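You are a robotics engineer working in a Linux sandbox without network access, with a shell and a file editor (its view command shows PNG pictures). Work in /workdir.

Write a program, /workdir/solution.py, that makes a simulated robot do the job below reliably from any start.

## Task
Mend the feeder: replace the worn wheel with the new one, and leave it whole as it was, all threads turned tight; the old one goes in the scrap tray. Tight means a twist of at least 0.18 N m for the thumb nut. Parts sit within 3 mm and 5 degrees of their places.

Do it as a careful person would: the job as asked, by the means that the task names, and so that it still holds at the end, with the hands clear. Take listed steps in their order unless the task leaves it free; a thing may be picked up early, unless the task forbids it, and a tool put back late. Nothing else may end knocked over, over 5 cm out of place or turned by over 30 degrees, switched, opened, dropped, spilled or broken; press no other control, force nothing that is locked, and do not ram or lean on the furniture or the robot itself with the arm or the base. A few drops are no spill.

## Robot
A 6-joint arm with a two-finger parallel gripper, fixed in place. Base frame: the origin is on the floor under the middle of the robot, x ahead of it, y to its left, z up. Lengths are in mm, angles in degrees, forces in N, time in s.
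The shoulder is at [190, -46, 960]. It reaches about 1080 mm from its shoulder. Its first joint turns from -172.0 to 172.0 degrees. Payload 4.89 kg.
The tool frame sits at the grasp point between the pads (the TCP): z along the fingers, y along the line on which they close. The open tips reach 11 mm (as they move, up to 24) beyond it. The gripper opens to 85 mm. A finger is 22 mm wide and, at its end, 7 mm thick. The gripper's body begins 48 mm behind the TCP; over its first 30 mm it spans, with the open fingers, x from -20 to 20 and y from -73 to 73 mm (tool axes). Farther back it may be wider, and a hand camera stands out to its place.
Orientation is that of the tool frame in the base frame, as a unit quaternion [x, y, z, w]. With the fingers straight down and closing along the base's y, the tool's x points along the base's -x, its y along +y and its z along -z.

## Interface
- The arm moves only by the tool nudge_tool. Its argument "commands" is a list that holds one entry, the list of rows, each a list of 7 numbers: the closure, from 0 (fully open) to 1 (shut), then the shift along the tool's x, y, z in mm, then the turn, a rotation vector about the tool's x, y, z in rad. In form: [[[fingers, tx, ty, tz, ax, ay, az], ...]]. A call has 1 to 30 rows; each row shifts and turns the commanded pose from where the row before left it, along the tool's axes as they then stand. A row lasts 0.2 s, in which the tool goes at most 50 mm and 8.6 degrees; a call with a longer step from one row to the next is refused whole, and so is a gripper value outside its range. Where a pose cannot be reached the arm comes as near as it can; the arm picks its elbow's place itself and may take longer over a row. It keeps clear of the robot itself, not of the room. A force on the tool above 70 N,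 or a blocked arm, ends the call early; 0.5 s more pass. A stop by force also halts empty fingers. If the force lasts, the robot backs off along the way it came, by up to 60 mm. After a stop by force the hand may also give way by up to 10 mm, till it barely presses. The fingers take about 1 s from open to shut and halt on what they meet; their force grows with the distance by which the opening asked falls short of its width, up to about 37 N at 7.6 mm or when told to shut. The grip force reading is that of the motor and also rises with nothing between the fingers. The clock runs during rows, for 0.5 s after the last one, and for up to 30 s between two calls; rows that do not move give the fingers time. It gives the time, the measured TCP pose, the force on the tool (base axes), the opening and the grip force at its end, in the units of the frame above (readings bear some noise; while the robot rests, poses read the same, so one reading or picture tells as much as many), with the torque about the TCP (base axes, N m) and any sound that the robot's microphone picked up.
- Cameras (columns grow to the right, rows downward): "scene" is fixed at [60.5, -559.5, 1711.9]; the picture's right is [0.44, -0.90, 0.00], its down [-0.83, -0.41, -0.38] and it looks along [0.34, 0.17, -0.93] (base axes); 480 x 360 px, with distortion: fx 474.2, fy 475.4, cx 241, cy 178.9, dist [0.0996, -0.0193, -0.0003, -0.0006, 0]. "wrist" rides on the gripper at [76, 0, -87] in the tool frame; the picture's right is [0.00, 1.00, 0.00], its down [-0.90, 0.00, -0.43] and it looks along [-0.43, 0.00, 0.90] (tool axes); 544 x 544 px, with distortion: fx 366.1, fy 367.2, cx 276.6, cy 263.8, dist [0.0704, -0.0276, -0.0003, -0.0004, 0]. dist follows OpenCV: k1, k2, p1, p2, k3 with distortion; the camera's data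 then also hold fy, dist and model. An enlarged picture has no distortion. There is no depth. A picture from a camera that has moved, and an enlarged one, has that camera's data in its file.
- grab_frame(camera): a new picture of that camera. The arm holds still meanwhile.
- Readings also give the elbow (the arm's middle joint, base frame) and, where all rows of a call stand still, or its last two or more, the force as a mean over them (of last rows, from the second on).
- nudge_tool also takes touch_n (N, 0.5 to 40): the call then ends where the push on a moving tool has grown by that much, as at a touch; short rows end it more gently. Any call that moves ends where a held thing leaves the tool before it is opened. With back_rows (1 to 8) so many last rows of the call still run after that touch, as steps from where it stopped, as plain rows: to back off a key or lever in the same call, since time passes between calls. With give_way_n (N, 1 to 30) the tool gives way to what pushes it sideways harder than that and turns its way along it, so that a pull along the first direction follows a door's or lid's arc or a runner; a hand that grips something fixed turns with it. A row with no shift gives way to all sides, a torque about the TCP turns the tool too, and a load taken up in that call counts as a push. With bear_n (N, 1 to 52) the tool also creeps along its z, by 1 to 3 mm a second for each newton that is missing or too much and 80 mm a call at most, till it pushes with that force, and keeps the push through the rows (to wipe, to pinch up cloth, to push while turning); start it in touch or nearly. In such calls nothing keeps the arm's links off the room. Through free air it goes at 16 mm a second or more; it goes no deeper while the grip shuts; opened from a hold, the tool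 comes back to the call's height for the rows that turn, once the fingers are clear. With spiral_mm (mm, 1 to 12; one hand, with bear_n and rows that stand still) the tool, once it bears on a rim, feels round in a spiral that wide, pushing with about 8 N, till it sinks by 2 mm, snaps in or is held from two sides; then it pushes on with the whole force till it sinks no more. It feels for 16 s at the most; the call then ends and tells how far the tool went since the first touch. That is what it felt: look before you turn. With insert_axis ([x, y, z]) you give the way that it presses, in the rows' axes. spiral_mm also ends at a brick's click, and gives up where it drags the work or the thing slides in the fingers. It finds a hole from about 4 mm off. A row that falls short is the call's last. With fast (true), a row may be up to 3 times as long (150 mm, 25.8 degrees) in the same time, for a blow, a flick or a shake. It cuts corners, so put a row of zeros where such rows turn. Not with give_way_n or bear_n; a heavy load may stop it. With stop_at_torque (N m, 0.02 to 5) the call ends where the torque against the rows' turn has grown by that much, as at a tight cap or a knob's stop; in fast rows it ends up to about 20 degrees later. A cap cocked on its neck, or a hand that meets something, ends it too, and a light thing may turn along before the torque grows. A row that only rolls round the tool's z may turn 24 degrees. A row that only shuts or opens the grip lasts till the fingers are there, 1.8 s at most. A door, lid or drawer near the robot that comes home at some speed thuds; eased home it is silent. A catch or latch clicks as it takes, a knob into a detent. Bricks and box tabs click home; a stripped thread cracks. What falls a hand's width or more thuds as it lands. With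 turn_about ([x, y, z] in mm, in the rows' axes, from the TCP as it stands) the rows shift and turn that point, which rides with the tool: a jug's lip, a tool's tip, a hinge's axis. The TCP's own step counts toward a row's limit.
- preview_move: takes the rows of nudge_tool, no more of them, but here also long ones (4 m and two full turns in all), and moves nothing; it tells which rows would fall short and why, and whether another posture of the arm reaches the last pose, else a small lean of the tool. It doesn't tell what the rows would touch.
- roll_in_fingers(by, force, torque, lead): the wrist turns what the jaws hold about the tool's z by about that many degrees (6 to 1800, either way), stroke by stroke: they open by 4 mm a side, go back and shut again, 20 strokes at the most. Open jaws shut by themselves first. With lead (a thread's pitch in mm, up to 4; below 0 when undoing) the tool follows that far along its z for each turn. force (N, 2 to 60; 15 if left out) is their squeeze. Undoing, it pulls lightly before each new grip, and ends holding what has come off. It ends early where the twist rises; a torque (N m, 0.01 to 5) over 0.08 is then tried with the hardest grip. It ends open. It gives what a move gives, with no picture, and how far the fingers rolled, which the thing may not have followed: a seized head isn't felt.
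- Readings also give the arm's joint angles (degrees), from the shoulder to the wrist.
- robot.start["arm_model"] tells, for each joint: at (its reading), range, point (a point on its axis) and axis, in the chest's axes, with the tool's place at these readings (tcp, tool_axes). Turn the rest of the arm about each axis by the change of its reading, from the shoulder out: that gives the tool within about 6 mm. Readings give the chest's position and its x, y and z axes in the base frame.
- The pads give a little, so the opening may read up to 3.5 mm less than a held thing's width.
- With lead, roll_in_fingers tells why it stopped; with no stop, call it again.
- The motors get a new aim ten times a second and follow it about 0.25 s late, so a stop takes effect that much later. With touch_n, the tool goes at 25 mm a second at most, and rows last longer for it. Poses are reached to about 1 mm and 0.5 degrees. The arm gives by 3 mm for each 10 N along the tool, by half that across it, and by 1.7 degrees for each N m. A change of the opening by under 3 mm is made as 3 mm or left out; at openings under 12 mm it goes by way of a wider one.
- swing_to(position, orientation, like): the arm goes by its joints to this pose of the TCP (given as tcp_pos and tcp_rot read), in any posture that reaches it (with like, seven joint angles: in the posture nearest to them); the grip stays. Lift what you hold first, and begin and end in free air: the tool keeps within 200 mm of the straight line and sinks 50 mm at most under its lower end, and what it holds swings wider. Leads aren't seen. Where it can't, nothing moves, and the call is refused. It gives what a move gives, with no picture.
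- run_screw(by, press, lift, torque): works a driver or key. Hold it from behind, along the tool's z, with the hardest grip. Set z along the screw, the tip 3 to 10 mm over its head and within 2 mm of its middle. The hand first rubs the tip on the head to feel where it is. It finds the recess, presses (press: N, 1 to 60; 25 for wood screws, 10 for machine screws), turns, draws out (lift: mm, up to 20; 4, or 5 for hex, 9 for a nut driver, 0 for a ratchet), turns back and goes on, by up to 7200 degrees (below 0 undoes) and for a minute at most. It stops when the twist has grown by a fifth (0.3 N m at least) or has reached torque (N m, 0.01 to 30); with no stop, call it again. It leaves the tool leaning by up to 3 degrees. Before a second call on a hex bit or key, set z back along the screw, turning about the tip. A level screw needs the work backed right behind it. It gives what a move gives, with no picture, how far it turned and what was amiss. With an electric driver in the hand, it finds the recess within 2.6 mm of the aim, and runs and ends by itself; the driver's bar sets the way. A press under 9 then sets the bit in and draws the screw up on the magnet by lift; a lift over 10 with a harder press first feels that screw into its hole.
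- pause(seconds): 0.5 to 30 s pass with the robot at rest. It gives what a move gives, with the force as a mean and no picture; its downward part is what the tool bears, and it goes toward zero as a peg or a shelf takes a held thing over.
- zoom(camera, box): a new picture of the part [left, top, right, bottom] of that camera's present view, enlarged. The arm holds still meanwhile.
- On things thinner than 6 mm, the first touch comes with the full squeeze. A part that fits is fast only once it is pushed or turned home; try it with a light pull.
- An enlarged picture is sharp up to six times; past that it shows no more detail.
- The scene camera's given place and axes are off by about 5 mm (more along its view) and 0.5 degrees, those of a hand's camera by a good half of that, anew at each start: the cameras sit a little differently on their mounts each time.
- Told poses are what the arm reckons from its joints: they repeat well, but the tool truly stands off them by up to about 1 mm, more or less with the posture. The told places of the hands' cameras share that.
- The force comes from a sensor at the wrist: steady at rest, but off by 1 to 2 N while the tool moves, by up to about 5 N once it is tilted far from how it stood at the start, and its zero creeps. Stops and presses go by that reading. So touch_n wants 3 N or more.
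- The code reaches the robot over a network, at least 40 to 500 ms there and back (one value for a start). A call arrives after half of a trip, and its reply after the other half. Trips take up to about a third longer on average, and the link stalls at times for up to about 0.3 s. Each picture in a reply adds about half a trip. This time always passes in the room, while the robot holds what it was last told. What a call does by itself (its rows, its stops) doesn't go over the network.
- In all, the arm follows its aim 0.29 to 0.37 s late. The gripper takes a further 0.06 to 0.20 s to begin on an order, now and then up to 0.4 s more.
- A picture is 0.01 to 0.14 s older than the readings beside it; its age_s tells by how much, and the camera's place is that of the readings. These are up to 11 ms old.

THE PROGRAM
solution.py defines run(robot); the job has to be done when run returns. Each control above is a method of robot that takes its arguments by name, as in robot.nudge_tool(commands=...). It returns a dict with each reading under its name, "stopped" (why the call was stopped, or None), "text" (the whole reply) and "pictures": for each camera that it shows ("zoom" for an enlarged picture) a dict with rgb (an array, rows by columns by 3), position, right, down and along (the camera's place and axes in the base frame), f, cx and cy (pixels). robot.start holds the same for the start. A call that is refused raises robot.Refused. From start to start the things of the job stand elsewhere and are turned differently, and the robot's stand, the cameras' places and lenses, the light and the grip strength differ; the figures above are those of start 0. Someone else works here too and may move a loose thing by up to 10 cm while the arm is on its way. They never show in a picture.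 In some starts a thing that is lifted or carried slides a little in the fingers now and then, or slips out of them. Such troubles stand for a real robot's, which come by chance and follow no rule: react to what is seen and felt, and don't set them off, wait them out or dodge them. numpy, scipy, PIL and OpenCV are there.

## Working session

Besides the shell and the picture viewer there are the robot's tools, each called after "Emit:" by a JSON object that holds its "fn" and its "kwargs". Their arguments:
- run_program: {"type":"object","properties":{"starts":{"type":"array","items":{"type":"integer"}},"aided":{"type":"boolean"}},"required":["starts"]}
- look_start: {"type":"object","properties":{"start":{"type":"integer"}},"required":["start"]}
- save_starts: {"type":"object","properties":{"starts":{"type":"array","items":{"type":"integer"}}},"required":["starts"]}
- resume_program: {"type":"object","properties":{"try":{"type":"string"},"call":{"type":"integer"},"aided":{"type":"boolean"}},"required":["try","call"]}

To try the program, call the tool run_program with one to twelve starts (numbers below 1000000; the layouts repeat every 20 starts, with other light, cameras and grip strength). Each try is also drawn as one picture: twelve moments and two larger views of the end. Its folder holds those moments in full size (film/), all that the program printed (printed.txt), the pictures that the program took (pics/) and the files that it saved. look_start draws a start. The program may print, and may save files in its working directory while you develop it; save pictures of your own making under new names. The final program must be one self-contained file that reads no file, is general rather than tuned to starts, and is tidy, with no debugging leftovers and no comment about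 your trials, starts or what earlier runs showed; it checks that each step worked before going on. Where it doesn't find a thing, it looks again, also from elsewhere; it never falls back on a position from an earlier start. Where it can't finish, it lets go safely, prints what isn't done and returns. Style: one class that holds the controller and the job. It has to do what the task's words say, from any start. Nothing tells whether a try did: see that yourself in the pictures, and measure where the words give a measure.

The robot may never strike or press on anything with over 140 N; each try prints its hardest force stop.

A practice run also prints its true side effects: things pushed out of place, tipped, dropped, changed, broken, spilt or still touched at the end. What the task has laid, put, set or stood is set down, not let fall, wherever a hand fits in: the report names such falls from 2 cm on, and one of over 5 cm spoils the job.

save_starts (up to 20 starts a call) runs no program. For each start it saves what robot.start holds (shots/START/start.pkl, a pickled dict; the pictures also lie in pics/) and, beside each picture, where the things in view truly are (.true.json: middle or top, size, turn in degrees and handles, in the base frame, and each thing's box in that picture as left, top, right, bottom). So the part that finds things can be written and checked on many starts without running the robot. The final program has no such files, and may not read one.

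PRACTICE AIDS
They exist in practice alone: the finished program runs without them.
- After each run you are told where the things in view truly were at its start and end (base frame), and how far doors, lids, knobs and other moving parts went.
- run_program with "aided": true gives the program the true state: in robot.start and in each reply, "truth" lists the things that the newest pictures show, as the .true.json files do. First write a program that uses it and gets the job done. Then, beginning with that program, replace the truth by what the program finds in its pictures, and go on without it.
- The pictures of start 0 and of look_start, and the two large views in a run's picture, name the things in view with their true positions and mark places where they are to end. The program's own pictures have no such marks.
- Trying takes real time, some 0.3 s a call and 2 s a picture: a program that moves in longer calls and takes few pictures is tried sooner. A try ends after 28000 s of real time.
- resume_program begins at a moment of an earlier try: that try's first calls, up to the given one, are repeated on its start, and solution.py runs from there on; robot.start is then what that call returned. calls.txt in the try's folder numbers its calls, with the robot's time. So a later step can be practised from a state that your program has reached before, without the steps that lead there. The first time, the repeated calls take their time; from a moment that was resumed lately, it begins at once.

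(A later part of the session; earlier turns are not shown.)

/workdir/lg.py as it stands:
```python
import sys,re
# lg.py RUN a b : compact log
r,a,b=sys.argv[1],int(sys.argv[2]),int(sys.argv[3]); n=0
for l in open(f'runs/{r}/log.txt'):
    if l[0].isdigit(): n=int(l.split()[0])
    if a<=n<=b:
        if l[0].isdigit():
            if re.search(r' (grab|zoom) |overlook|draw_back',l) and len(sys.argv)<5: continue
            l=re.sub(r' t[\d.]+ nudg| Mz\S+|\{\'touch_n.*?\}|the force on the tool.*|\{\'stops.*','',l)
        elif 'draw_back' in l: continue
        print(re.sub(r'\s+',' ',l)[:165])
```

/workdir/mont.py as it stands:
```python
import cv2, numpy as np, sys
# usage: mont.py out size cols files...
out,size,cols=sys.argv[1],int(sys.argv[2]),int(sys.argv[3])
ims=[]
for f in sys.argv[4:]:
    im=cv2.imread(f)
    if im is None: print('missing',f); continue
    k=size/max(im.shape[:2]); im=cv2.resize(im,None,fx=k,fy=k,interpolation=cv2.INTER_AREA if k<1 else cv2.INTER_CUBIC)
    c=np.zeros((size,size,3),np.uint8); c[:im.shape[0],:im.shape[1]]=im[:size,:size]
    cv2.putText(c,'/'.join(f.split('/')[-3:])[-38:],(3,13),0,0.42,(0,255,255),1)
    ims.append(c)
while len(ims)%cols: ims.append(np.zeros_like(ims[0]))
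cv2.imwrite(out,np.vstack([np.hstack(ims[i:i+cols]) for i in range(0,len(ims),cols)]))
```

```bash
cd /workdir; ls runs | tail -12; cat runs/021_start4/toss.txt | tail -32; cat t23.py lz.py t15.py
```

```text
019_start19
019_start3
019_start5
019_start9
021_start1
021_start11
021_start13
021_start17
021_start3
021_start4
021_start6
021_start8
   in hand at 687
TOSS cover [ 17 -21 142] 0 call 692
   landed ('[ -69 -143    4]', 180)
   in hand at 715
TOSS cover [-123  -24  105] 0 call 719
   landed ('[-110   -3   23]', 168)
   in hand at 738
      740 Trying again: the cover slipped out of the fingers.
TOSS spacer bush [-120   50  106] -35 call 804
   landed ('[-131  -10    7]', 0)
   in hand at 827
TOSS spacer bush [-62 -28  97] 0 call 832
   landed ('[-81 -35   7]', 0)
   in hand at 850
TOSS new wheel [  3 -29 116] -35 call 917
   landed ('[ -26 -106    8]', 180)
   in hand at 935
TOSS new wheel [  4  45 117] -35 call 941
   landed ('[-19   4  72]', 90)
      979 Trying again: the fingers met something on their way down.
      1030 Trying again: the fingers met something on their way down.
      1081 Trying again: the fingers met something on their way down.
      1132 Trying again: the fingers met something on their way down.
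      1188 Trying again: the fingers met something on their way down.
      1239 Trying again: the fingers met something on their way down.
      1290 Trying again: the fingers met something on their way down.
      1341 Trying again: the fingers met something on their way down.
      1392 Trying again: the fingers met something on their way down.
      1443 Trying again: the fingers met something on their way down.
      1499 Trying again: the fingers met something on their way down.
      1550 Trying again: the fingers met something on their way down.
FAILED the fingers met something on their way down
import sys,glob,pickle
run,a,b=sys.argv[1],int(sys.argv[2]),int(sys.argv[3]); key=sys.argv[4] if len(sys.argv)>4 else 'nut'
for f in sorted(glob.glob(f'runs/{run}/v*.pkl'),key=lambda f:int(f.split('/v')[-1][:-4])):
    n=int(f.split('/v')[-1][:-4])
    if a<=n<=b:
        l=pickle.load(open(f,'rb'))
        print(n,l['time_s'],l['tag'][:30],[(t.get('centre'),t.get('tilt'),t.get('turn')) for t in l.get('truth') or [] if key in t['name'] and 'centre' in t])
import sys,subprocess
# lz.py RUN k:call ... : last zoom before that call ('k:call:f' = last zoom from find)
fs=[]
for a in sys.argv[2:]:
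    k,c,*m=a.split(':'); r=f'runs/{sys.argv[1]}_start{k}'
    L=open(r+'/log.txt').read().split('\n')
    z=[i for i,l in enumerate(L) if ' zoom ' in l and int(l.split()[0])<=int(c) and (not m or '<find' in l)][-1]
    fs.append(f'{r}/v{int(L[z].split()[0]):03d}.jpg'); print(a,L[z].split()[0],*[x.strip()[:110] for x in L[z+1:z+3] if '#' in x])
subprocess.run(['python3','mont.py','m.png','400','4',*fs])
from off import *
r=sys.argv[1]; ims=[]
for n in sys.argv[2:]:
    j=job(r); v=view(j,f'{r}/v{int(n):03d}.pkl'); ims.append(cv2.resize(v.rgb[...,::-1].astype(np.uint8),(481,481))); ims.append(showmap(j,[c.centre for c in j.last_seen.values()]))
    print(n,v.tag,[(t['name'],t.get('centre'),t.get('tilt')) for t in v.truth or []])
cv2.imwrite('m2.png',np.vstack([np.hstack(ims[0::2]),np.hstack(ims[1::2])]))
```

```bash
cd /workdir; cat runs/021_start6/toss.txt | tail -40; echo; cat runs/021_start8/toss.txt | head -40
```

```text
   in hand at 123
TOSS right thumb nut [119  -4  84] -35 call 180
   landed ('[ 197 -158   12]', 90)
   in hand at 232
TOSS cover [-37  45 135] 0 call 257
   landed ('[ -4 100  18]', 166)
   in hand at 276
TOSS cover [ 12  67 115] 0 call 281
   landed ('[ 1 84 12]', 23)
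      295 Trying again: the cover had to be drawn into the open.
   in hand at 317
TOSS cover [ 60  -7 143] 0 call 322
   landed ('[ 14 -70   9]', 174)
   in hand at 341
      345    [heard] thud 345 628.0 open_to<draw_back<toss
TOSS cover [-72 -35 144] 0 call 346
   landed ('[ -204 -1048  -736]', 180)
FAILED the cover was not found
TOSS spacer bush [-43  28 144] -35 call 401
   landed ('[-24  20  70]', 90)
      444 Trying again: the fingers met something on their way down.
      489 Trying again: the fingers met something on their way down.
      534 Trying again: the fingers met something on their way down.
      573 Trying again: the fingers met something on their way down.
      608 Trying again: the fingers met something on their way down.
      648 Trying again: the fingers met something on their way down.
      688 Trying again: the fingers met something on their way down.
      723 Trying again: the fingers met something on their way down.
      768 Trying again: the fingers met something on their way down.
      812 Trying again: the fingers met something on their way down.
      852 Trying again: the fingers met something on their way down.
      892 Trying again: the fingers met something on their way down.
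FAILED the fingers met something on their way down
TOSS new wheel [-115  -21   99] 0 call 950
   landed ('[-117  -21    8]', 0)
   in hand at 968
TOSS new wheel [-137   79   96] 0 call 973
   landed ('[-136   83    8]', 180)
      988 Trying again: the fingers did not close on the new wheel.
   in hand at 1008

TOSS left thumb nut [ 28  57 113] 0 call 101
   landed ('[27 57  8]', 0)
      116 Trying again: the left thumb nut had to be drawn into the open.
   in hand at 138
TOSS right thumb nut [-61  11 148] -35 call 196
   landed ('[-72  22  13]', 90)
      213 Trying again: the hand met something on its way down.
      232 Trying again: the hand met something on its way down.
      251 Trying again: the hand met something on its way down.
      265 Trying again: the hand met something on its way down.
      284 Trying again: the hand met something on its way down.
      303 Trying again: the hand met something on its way down.
      322 Trying again: the hand met something on its way down.
      341 Trying again: the hand met something on its way down.
      360 Trying again: the hand met something on its way down.
      379 Trying again: the hand met something on its way down.
      398 Trying again: the hand met something on its way down.
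      422 Trying again: the hand met something on its way down.
FAILED the hand met something on its way down
TOSS cover [ 86  16 143] 0 call 438
   landed ('[70 80  5]', 0)
   in hand at 458
TOSS cover [-9 83 86] 0 call 463
   landed ('[ 8 78 19]', 14)
      477 Trying again: the cover had to be drawn into the open.
   in hand at 523
TOSS cover [-90  47 105] 0 call 528
   landed ('[-128   51   30]', 0)
   in hand at 548
TOSS cover [ 31  12 143] 0 call 553
   landed ('[ 99 188   5]', 0)
      567 Trying again: the cover had to be drawn into the open.
   in hand at 588
TOSS cover [28 83 91] 0 call 593
   landed ('[32 76  5]', 0)
      607 Trying again: the cover had to be drawn into the open.
   in hand at 628
      629 Trying again: the cover slipped out of the fingers.
TOSS cover [-58  -5 143] 0 call 655
   in hand at 674
```

```bash
cd /workdir; python3 lg.py 021_start4 942 1032 | cut -c1-150 | grep -v "travel" | head -50; python3 t23.py 021_start4 942 1135 new | tail -22 | cut -c1-120
```

```text
 # sightings 'new wheel', [[505.94, 391.16, 756. ]] 
 # inspect 'new wheel', [505.94, 391.16, 756. ], None 
 # sightings 'new wheel', [[501. , 387.68, 756. ], [735.32, 148.73, 756. ]] 
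 # inspect 'new wheel', [501. , 387.68, 756. ], None 
 # inspect 'new wheel', [735.32, 148.73, 756. ], None 
 # sightings_on_feeder 'new wheel', [[610.53, 359.59, 813. ]] 
 # inspect 'new wheel', [610.53, 359.59, 813. ], [ 0.05, -0.13, 0. ], 'on its side', 144, 0 
 # best_stance 'new wheel', [615.45, 355.96, 832.5 ], 144, 0.0, 67.7 
975 open_to<grasp<stand_up<pick_up p[610.5, 360.2, 930.0] j7=-12.0 F[0.2, 0.7, -0.1] o34.9/0 
979 reach_down<grasp<stand_up<pick_up p[615.3, 356.4, 838.0] j7=-123.2 F[-0.6, -0.1, 0.6] o34.9/0 stopped in row 8: 
 # on_its_seat 'new wheel', False 
 # sightings 'new wheel', [[500.81, 387.39, 756. ], [945.49, 516.71, 756. ]] 
 # inspect 'new wheel', [500.81, 387.39, 756. ], None 
 # inspect 'new wheel', [945.49, 516.71, 756. ], None 
 # sightings 'new wheel', [[500.29, 388.38, 756. ], [862.11, 146.62, 756. ]] 
 # inspect 'new wheel', [500.29, 388.38, 756. ], None 
 # inspect 'new wheel', [862.11, 146.62, 756. ], None 
 # sightings_on_feeder 'new wheel', [[610.39, 359.97, 813. ]] 
 # inspect 'new wheel', [610.39, 359.97, 813. ], [ 0.26, -0.53, 0. ], 'on its side', 144, 0 
 # best_stance 'new wheel', [615.53, 355.95, 832.5 ], -36, 0.0, 67.7 
1026 open_to<grasp<stand_up<pick_up p[610.9, 360.0, 930.3] j7=-11.4 F[0.4, 0.2, -0.1] o34.9/0 
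1030 reach_down<grasp<stand_up<pick_up p[616.0, 356.1, 838.2] j7=56.6 F[-0.3, 0.3, 0.5] o34.9/0 stopped in row 8: 
1067 1756.5 look<l<overlook<sightings_on_f [([611.0, 359.0, 812.0], 90, None)]
1069 1757.7 look_closely<sightings_on_feed [([611.0, 359.0, 812.0], 90, None)]
1071 1760.3 look_closely<sightings_on_feed [([611.0, 359.0, 812.0], 90, None)]
1074 1764.7 look<l<overlook<find [([611.0, 359.0, 812.0], 90, None)]
1076 1765.9 look_closely<inspect<find<stan [([611.0, 359.0, 812.0], 90, None)]
1086 1784.2 look_closely<on_its_seat<look_ [([611.0, 359.0, 812.0], 90, None)]
1089 1787.3 look_closely<on_its_seat<look_ [([611.0, 359.0, 812.0], 90, None)]
1092 1790.1 look<l<overlook<all_sightings [([611.0, 359.0, 812.0], 90, None)]
1095 1794.6 look<l<overlook<find [([611.0, 359.0, 812.0], 90, None)]
1097 1795.9 look_closely<inspect<find<stan [([611.0, 359.0, 812.0], 90, None)]
1100 1801.0 look<l<overlook<find [([611.0, 359.0, 812.0], 90, None)]
1102 1802.3 look_closely<inspect<find<stan [([611.0, 359.0, 812.0], 90, None)]
1105 1806.9 look<l<overlook<all_sightings [([611.0, 359.0, 812.0], 90, None)]
1108 1813.7 look<l<overlook<find [([611.0, 359.0, 812.0], 90, None)]
1110 1814.9 look_closely<inspect<find<stan [([611.0, 359.0, 812.0], 90, None)]
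1113 1820.5 look<l<overlook<find [([611.0, 359.0, 812.0], 90, None)]
1115 1821.8 look_closely<inspect<find<stan [([611.0, 359.0, 812.0], 90, None)]
1118 1828.3 look<l<overlook<sightings_on_f [([611.0, 359.0, 812.0], 90, None)]
1120 1829.5 look_closely<sightings_on_feed [([611.0, 359.0, 812.0], 90, None)]
1122 1832.2 look_closely<sightings_on_feed [([611.0, 359.0, 812.0], 90, None)]
1125 1836.3 look<l<overlook<find [([611.0, 359.0, 812.0], 90, None)]
1127 1837.5 look_closely<inspect<find<stan [([611.0, 359.0, 812.0], 90, None)]
```

```bash
cd /workdir; python3 lz.py 021 4:979:f 4:1030:f 6:444:f 6:489:f 8:213:f 8:232:f 13:380:f 13:420:f
```

```text
4:979:f 974 # inspect 'new wheel', [610.53, 359.59, 813.  ], [ 0.05, -0.13,  0.  ], 'on its side', 144, 0 # best_stance 'new wheel', [615.45, 355.96, 832.5 ], 144, 0.0, 67.7
4:1030:f 1025 # inspect 'new wheel', [610.39, 359.97, 813.  ], [ 0.26, -0.53,  0.  ], 'on its side', 144, 0 # best_stance 'new wheel', [615.53, 355.95, 832.5 ], -36, 0.0, 67.7
6:444:f 439 # inspect 'spacer bush', [606.05, 374.96, 810.3 ], [-0.3, -0.2,  0. ], 'on its side', 0, 0 # best_stance 'spacer bush', [605.72, 380.76, 830.17], -90, 0.0, 62.1
6:489:f 484 # inspect 'spacer bush', [605.74, 374.86, 810.3 ], [-0.08, -0.29,  0.  ], 'on its side', 0, 0 # best_stance 'spacer bush', [605.65, 380.57, 830.17], 90, 0.0, 62.1
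8:213:f 209 # inspect 'right thumb nut', [ 431.9 , -605.86,  754.2 ], [-3.55, -1.84, -2.8 ], 'on its side', -132, 0 # best_stance 'right thumb nut', [ 432.35, -603.24,  770.75], -132, 0.0, 142.9
8:232:f 228 # inspect 'right thumb nut', [ 431.3 , -606.39,  754.2 ], [-2.59, -1.1 , -2.8 ], 'on its side', -132, 0 # best_stance 'right thumb nut', [ 435.99, -599.51,  768.54], 48, -15.0, 100.9
13:380:f 374 # inspect 'cover', [ 482.87, -400.06,  763.79], [ 0.6 , -0.09, -0.08], 'upright', 101, 13 # best_stance 'cover', [ 483.46, -400.15,  779.61], -79, 0.0, 5.9
13:420:f 408 # inspect 'cover', [ 498.68, -406.58,  763.55], [ 0.06, -0.01,  0.04], 'upright', 101, 12 # best_stance 'cover', [ 498.74, -406.58,  779.49], -79, 0.0, 6.1
```

View /workdir/m.png

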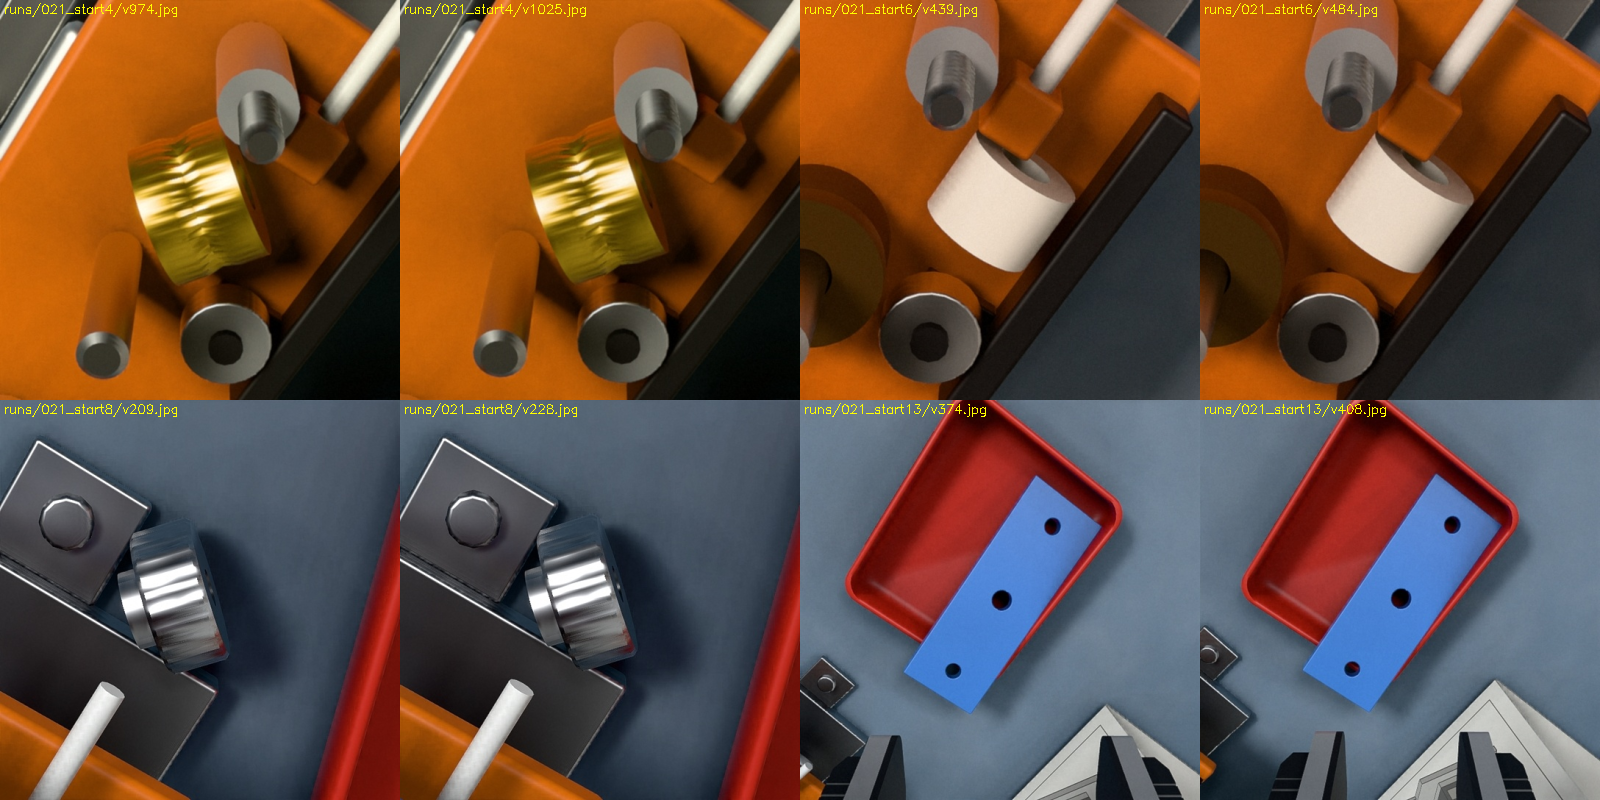

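```bash
cd /workdir; python3 lg.py 021_start8 205 300 | cut -c1-170 | grep -v "sightings" | head -44; echo; python3 lg.py 021_start6 438 580 | grep -E "best_st|reach_down|travel<grasp.*stopped" | cut -c1-150
```

```text
 # inspect 'right thumb nut', [ 431.9 , -605.86, 754.2 ], [-3.55, -1.84, -2.8 ], 'on its side', -132, 0 
 # best_stance 'right thumb nut', [ 432.35, -603.24, 770.75], -132, 0.0, 142.9 
210 open_to<draw_out<grasp<stand_up p[431.9, -605.9, 929.3] j7=-10.8 F[-0.3, 0.5, 0.1] o0.0/18 
211 travel<draw_out<grasp<stand_up p[428.6, -607.0, 904.3] j7=-69.4 F[-0.2, 0.3, 0.2] o0.0/18 
212 travel<draw_out<grasp<stand_up p[428.1, -608.2, 847.4] j7=-69.7 F[0.2, 0.1, 0.7] o0.0/18 
213 travel<draw_out<grasp<stand_up p[427.7, -607.9, 834.1] j7=-69.7 F[0.1, 0.2, 1.5] o0.0/17 stopped in row 5: 
 # inspect 'right thumb nut', [ 404.58, -606.54, 754.2 ], None 
 # inspect 'right thumb nut', [ 431.3 , -606.39, 754.2 ], [-2.59, -1.1 , -2.8 ], 'on its side', -132, 0 
 # best_stance 'right thumb nut', [ 435.99, -599.51, 768.54], 48, -15.0, 100.9 
229 open_to<grasp<stand_up<pick_up p[431.0, -606.5, 929.0] j7=-11.1 F[-0.3, 0.0, 0.6] o36.7/0 
230 travel<grasp<stand_up<pick_up p[436.1, -599.2, 904.4] j7=-112.5 F[-0.2, 0.3, -0.1] o36.7/0 
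231 travel<grasp<stand_up<pick_up p[436.3, -599.6, 846.6] j7=-112.3 F[0.2, 0.1, 0.6] o36.7/0 
232 travel<grasp<stand_up<pick_up p[436.4, -600.0, 820.0] j7=-112.4 F[0.2, 0.8, 2.1] o37.3/0 stopped in row 8: 
 # inspect 'right thumb nut', [ 404.59, -605.97, 754.2 ], None 
 # inspect 'right thumb nut', [ 432.82, -606.57, 754.2 ], [-4.22, -0.91, -2.8 ], 'on its side', -132, 0 
 # best_stance 'right thumb nut', [ 436.38, -598.76, 767.95], -132, 18.0, 101.2 
248 open_to<grasp<stand_up<pick_up p[431.7, -606.9, 929.3] j7=-10.8 F[-0.3, 0.0, 0.2] o37.3/0 
249 travel<grasp<stand_up<pick_up p[437.2, -599.1, 904.0] j7=67.9 F[-0.5, 0.3, 0.7] o37.3/0 
250 travel<grasp<stand_up<pick_up p[435.9, -598.1, 846.5] j7=67.7 F[-0.2, 0.3, 0.6] o37.3/0 
251 travel<grasp<stand_up<pick_up p[436.4, -598.6, 819.1] j7=67.8 F[-0.3, 0.4, 1.1] o37.3/1 stopped in row 8: 
 # inspect 'right thumb nut', [ 432.95, -608.17, 754.2 ], [-4.5 , 0.67, -2.8 ], 'on its side', -132, 0 
 # best_stance 'right thumb nut', [ 434.66, -600.62, 769.41], -132, 10.0, 135.5 
262 open_to<draw_out<grasp<stand_up p[433.3, -608.8, 928.9] j7=-10.9 F[-0.2, 0.3, 0.6] o0.0/26 
263 travel<draw_out<grasp<stand_up p[428.1, -607.0, 904.1] j7=-69.9 F[0.2, 0.3, 0.7] o0.0/26 
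264 travel<draw_out<grasp<stand_up p[428.5, -607.6, 847.2] j7=-69.8 F[0.1, 1.1, 0.5] o0.0/27 
265 travel<draw_out<grasp<stand_up p[428.5, -607.1, 834.4] j7=-69.7 F[0.4, -0.2, 1.3] o0.0/26 stopped in row 5: 
 # inspect 'right thumb nut', [ 404.21, -606.44, 754.2 ], None 
 # inspect 'right thumb nut', [ 432.27, -607.11, 754.2 ], [-3.57, -0.34, -2.8 ], 'on its side', -132, 0 
 # best_stance 'right thumb nut', [ 438.17, -597. , 766.61], -132, 26.0, 99.9 
281 open_to<grasp<stand_up<pick_up p[432.4, -607.8, 929.3] j7=-10.7 F[-0.3, -0.3, 0.6] o36.7/0 
282 travel<grasp<stand_up<pick_up p[438.3, -597.3, 903.8] j7=69.9 F[-0.5, 0.3, 0.5] o36.7/0 
283 travel<grasp<stand_up<pick_up p[437.8, -596.9, 845.7] j7=69.8 F[-0.5, 0.5, 0.4] o36.7/0 
284 travel<grasp<stand_up<pick_up p[437.8, -596.7, 817.1] j7=69.7 F[-0.4, 0.6, 0.9] o36.7/0 stopped in row 8: 
 # inspect 'right thumb nut', [ 459.38, -622.06, 754.2 ], None 
 # inspect 'right thumb nut', [ 431.86, -607.42, 754.2 ], [-3.25, -0.19, -2.8 ], 'on its side', -132, 0 
 # best_stance 'right thumb nut', [ 434.76, -600.68, 769.41], -132, 10.0, 100.3 
300 open_to<grasp<stand_up<pick_up p[432.0, -607.3, 928.7] j7=-10.8 F[-0.1, -0.3, 0.3] o36.7/0 

 # best_stance 'spacer bush', [605.72, 380.76, 830.17], -90, 0.0, 62.1 
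444 reach_down<grasp<stand_up<pick_up p[605.9, 380.3, 837.2] j7=113.2 F[-0.7, 1.3, 1.1] o23.6/0 stopped in row 8: 
 # best_stance 'spacer bush', [605.65, 380.57, 830.17], 90, 0.0, 62.1 
489 reach_down<grasp<stand_up<pick_up p[605.4, 381.2, 837.2] j7=-66.6 F[0.2, 1.2, 1.1] o23.6/0 stopped in row 8: 
 # best_stance 'spacer bush', [605.39, 377.43, 830.91], 90, 10.0, 63.5 
533 centre_on<reach_down<grasp<stand_up p[605.0, 377.4, 861.1] j7=-70.1 F[1.3, 1.0, -0.2] o23.6/0 
534 reach_down<grasp<stand_up<pick_up p[605.4, 377.5, 838.7] j7=-70.1 F[1.3, 1.6, 0.9] o23.6/0 stopped in row 8: 
 # best_stance 'spacer bush', [605.55, 375.55, 831.05], -90, -15.0, 65.5 
573 reach_down<grasp<stand_up<pick_up p[605.4, 375.0, 839.1] j7=107.8 F[1.0, 0.9, 1.2] o23.6/0 stopped in row 8: 
```

```bash
cd /workdir; python3 lg.py 021_start13 372 460 | cut -c1-170 | grep -v "sightings" | head -44
```

```text
 # inspect 'cover', [ 482.87, -400.06, 763.79], [ 0.6 , -0.09, -0.08], 'upright', 101, 13 
 # best_stance 'cover', [ 483.46, -400.15, 779.61], -79, 0.0, 5.9 
375 open_to<grasp<pick_up p[483.0, -400.4, 928.9] j7=-13.1 F[0.2, 0.1, 0.3] o51.2/0 
376 travel<grasp<pick_up p[483.4, -400.4, 904.9] j7=22.7 F[0.2, 0.0, 0.1] o51.2/0 
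377 travel<grasp<pick_up p[483.6, -400.0, 809.6] j7=22.6 F[0.2, 0.2, 0.2] o51.2/0 
380 grasp<pick_up p[483.7, -400.0, 809.7] j7=22.6 F[0.1, 0.1, 0.3] o51.2/0 
381 reach_down<grasp<pick_up p[483.6, -400.0, 779.8] j7=22.6 F[-0.1, 0.2, 0.2] o51.2/0 
382 open_to<squeeze<grasp<pick_up p[483.6, -400.0, 780.0] j7=22.6 F[0.7, 0.1, -0.3] o42.9/40 
 # inspect 'cover', [ 482.05, -400.16, 763.76], [ 0.25, -0.05, -0.01], 'upright', 101, 13 
 # best_stance 'cover', [ 482.3 , -400.21, 779.65], 101, 0.0, 5.9 
393 open_to<draw_out<grasp<pick_up p[482.4, -400.1, 929.5] j7=-13.1 F[0.6, 0.8, -0.5] o0.0/30 
394 travel<draw_out<grasp<pick_up p[482.4, -400.5, 904.8] j7=-56.8 F[0.3, 0.3, 0.3] o0.0/31 
395 travel<draw_out<grasp<pick_up p[482.4, -400.6, 812.7] j7=-56.7 F[0.3, 0.0, 0.5] o0.0/30 
396 draw_out<grasp<pick_up p[482.2, -400.7, 789.5] j7=-56.7 F[0.2, 0.3, 0.5] o0.0/30 stopped in row 10: 
397 draw_out<grasp<pick_up p[513.9, -411.4, 790.7] j7=-54.7 F[-1.6, 0.7, 4.1] o0.0/30 {'bear_n': 4.0} 
398 move_to_height<draw_out<grasp<pick_up p[513.7, -411.2, 804.6] j7=-54.7 F[-0.3, 0.3, -0.1] o0.0/30 
 # draw_out 'cover', 'upright', [ 482.3 , -400.21, 763.75] 
 # inspect 'cover', [ 498.68, -406.58, 763.55], [ 0.06, -0.01, 0.04], 'upright', 101, 12 
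 # best_stance 'cover', [ 498.74, -406.58, 779.49], -79, 0.0, 6.1 
409 open_to<grasp<pick_up p[499.0, -406.4, 929.8] j7=-12.8 F[0.1, 0.7, 0.4] o50.9/0 
410 travel<grasp<pick_up p[499.4, -407.0, 904.3] j7=23.0 F[0.0, 0.3, 0.3] o50.9/0 
411 travel<grasp<pick_up p[498.3, -406.4, 809.5] j7=23.0 F[0.1, 0.5, 0.7] o50.9/0 
414 grasp<pick_up p[498.1, -406.1, 809.9] j7=23.2 F[0.7, 0.2, 0.5] o50.9/0 
415 reach_down<grasp<pick_up p[498.5, -406.2, 779.1] j7=23.3 F[0.5, 0.3, 0.2] o50.9/0 
416 open_to<squeeze<grasp<pick_up p[498.8, -406.2, 779.5] j7=23.4 F[0.5, 0.3, 0.4] o42.9/40 
 # inspect 'cover', [ 496.86, -406.38, 763.67], [ 0.5 , -0.04, 0.17], 'upright', 101, 13 
 # best_stance 'cover', [ 497.36, -406.42, 779.74], 101, 0.0, 5.8 
427 open_to<grasp<pick_up p[497.2, -406.1, 929.8] j7=-13.0 F[0.5, -0.2, 0.2] o51.2/0 
428 travel<grasp<pick_up p[497.2, -406.9, 904.5] j7=-156.7 F[-0.1, 0.9, 0.6] o51.2/0 
429 travel<grasp<pick_up p[497.9, -406.4, 809.6] j7=-156.7 F[0.4, 0.8, 0.4] o51.2/0 
432 grasp<pick_up p[497.8, -406.3, 809.7] j7=-156.7 F[0.7, 0.9, 0.6] o51.2/0 
433 reach_down<grasp<pick_up p[497.6, -406.3, 779.9] j7=-156.7 F[0.4, 0.4, 0.3] o51.2/0 
434 open_to<squeeze<grasp<pick_up p[497.7, -406.3, 780.2] j7=-156.5 F[0.1, 0.4, 0.5] o42.9/40 
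 # inspect 'cover', [ 495.87, -406.2 , 763.51], [ 0.24, -0.29, -0.09], 'upright', 101, 12 
 # best_stance 'cover', [ 495.54, -403.45, 780.89], -79, 10.0, 6.4 
445 open_to<draw_out<grasp<pick_up p[495.9, -407.3, 929.7] j7=-13.2 F[0.6, 0.8, 0.2] o0.0/30 
446 travel<draw_out<grasp<pick_up p[496.4, -405.5, 904.5] j7=-55.8 F[0.8, 0.1, 0.3] o0.0/30 
447 travel<draw_out<grasp<pick_up p[496.1, -407.1, 811.9] j7=-55.8 F[0.6, 0.2, 0.3] o0.0/30 
448 draw_out<grasp<pick_up p[495.4, -406.6, 788.9] j7=-55.7 F[0.2, 0.5, 0.7] o0.0/30 stopped in row 10: 
449 draw_out<grasp<pick_up p[528.1, -417.8, 790.3] j7=-53.8 F[-1.1, 0.4, 3.8] o0.0/30 {'bear_n': 4.0} 
450 move_to_height<draw_out<grasp<pick_up p[528.1, -417.6, 804.6] j7=-53.8 F[0.5, 0.2, 0.1] o0.0/30 
 # draw_out 'cover', 'upright', [ 496.11, -406.48, 763.42] 
 # inspect 'cover', [ 510.8 , -412.17, 763.36], [ 0.04, 0.51, -0.29], 'upright', 101, 12 
 # best_stance 'cover', [ 510.84, -411.66, 778.97], -79, 0.0, 6.8 
```

```bash
cd /workdir; cat ed.py; grep -n "147\|stopped\b" runs/021_start13/printed.txt | head -5; grep -n "the force on the tool" runs/021_start13/log.txt | grep -v touch_n | cut -c1-220 | head; grep -n -m3 -i "reach" runs/021_start11/log.txt | grep -v reach_down | cut -c1-300;  grep -i "out of reach" runs/021_start11/log.txt | head -3 | cut -c1-420
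```

```text
def edit(p,pairs):
    s=open('/workdir/src/'+p).read()
    for old,new in pairs:
        if isinstance(old,tuple): old=s[s.index(old[0]):(s.index(old[1],s.index(old[0])) if old[1] else len(s))]
        assert s.count(old)==1,(p,old,s.count(old))
        s=s.replace(old,new)
    open('/workdir/src/'+p,'w').write(s)
690:709 t1326.8 nudg travel<grasp<stand_up<pick_up p[535.9, 23.3, 851.6] j7=94.5 F[-3.3, -0.7, 5.5] Mz-0.07 o28.5/0  stopped in row 4: the force on the tool passed its limit at  {'stops so far': '1, the hardest at 94 N'}
721:738 t1376.4 nudg travel<grasp<stand_up<pick_up p[535.8, 10.5, 844.5] j7=74.4 F[-2.4, 0.0, 3.9] Mz0.01 o28.5/0  stopped in row 4: the force on the tool passed its limit at  {'stops so far': '2, the hardest at 147 N'}
887:926 t1691.8 nudg travel<grasp<stand_up<pick_up p[540.6, 11.3, 835.5] j7=-14.1 F[-1.4, 0.4, 6.1] Mz-0.01 o24.0/0  stopped in row 5: the force on the tool passed its limit at  {'stops so far': '3, the hardest at 147 N'
117 t254.1 nudg travel<park<stand_up<pick_up p[442.4, -766.8, 799.6] j7=12.6 F[0.6, 0.3, -0.5] Mz-0.02 o25.6/45   {'out of reach, approached as far as the arm can': 'row 16 (row 16: joint 3 at its end (1 is at the shoulder); short by 1.0 mm and 5.0 degrees)'}
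120 t257.0 nudg move_to_height<set_down<park<stand_up p[442.0, -766.4, 797.5] j7=13.7 F[0.1, 0.1, 0.3] Mz-0.05 o25.6/45   {'out of reach, approached as far as the arm can': 'row 1 (row 1: joint 3 at its end (1 is at the shoulder); short by 6.0 mm and 4.0 degrees)'}
121 t260.3 nudg move_to_height<set_down<park<stand_up p[440.2, -769.1, 778.7] j7=14.4 F[0.0, 0.0, 0.2] Mz-0.03 o25.6/45 {'touch_n': 4.0}  {'out of reach, approached as far as the arm can': 'row 12 (row 12: joint 3 at its end (1 is at the shoulder); short by 3.0 mm and 0.0 degrees)'}
```

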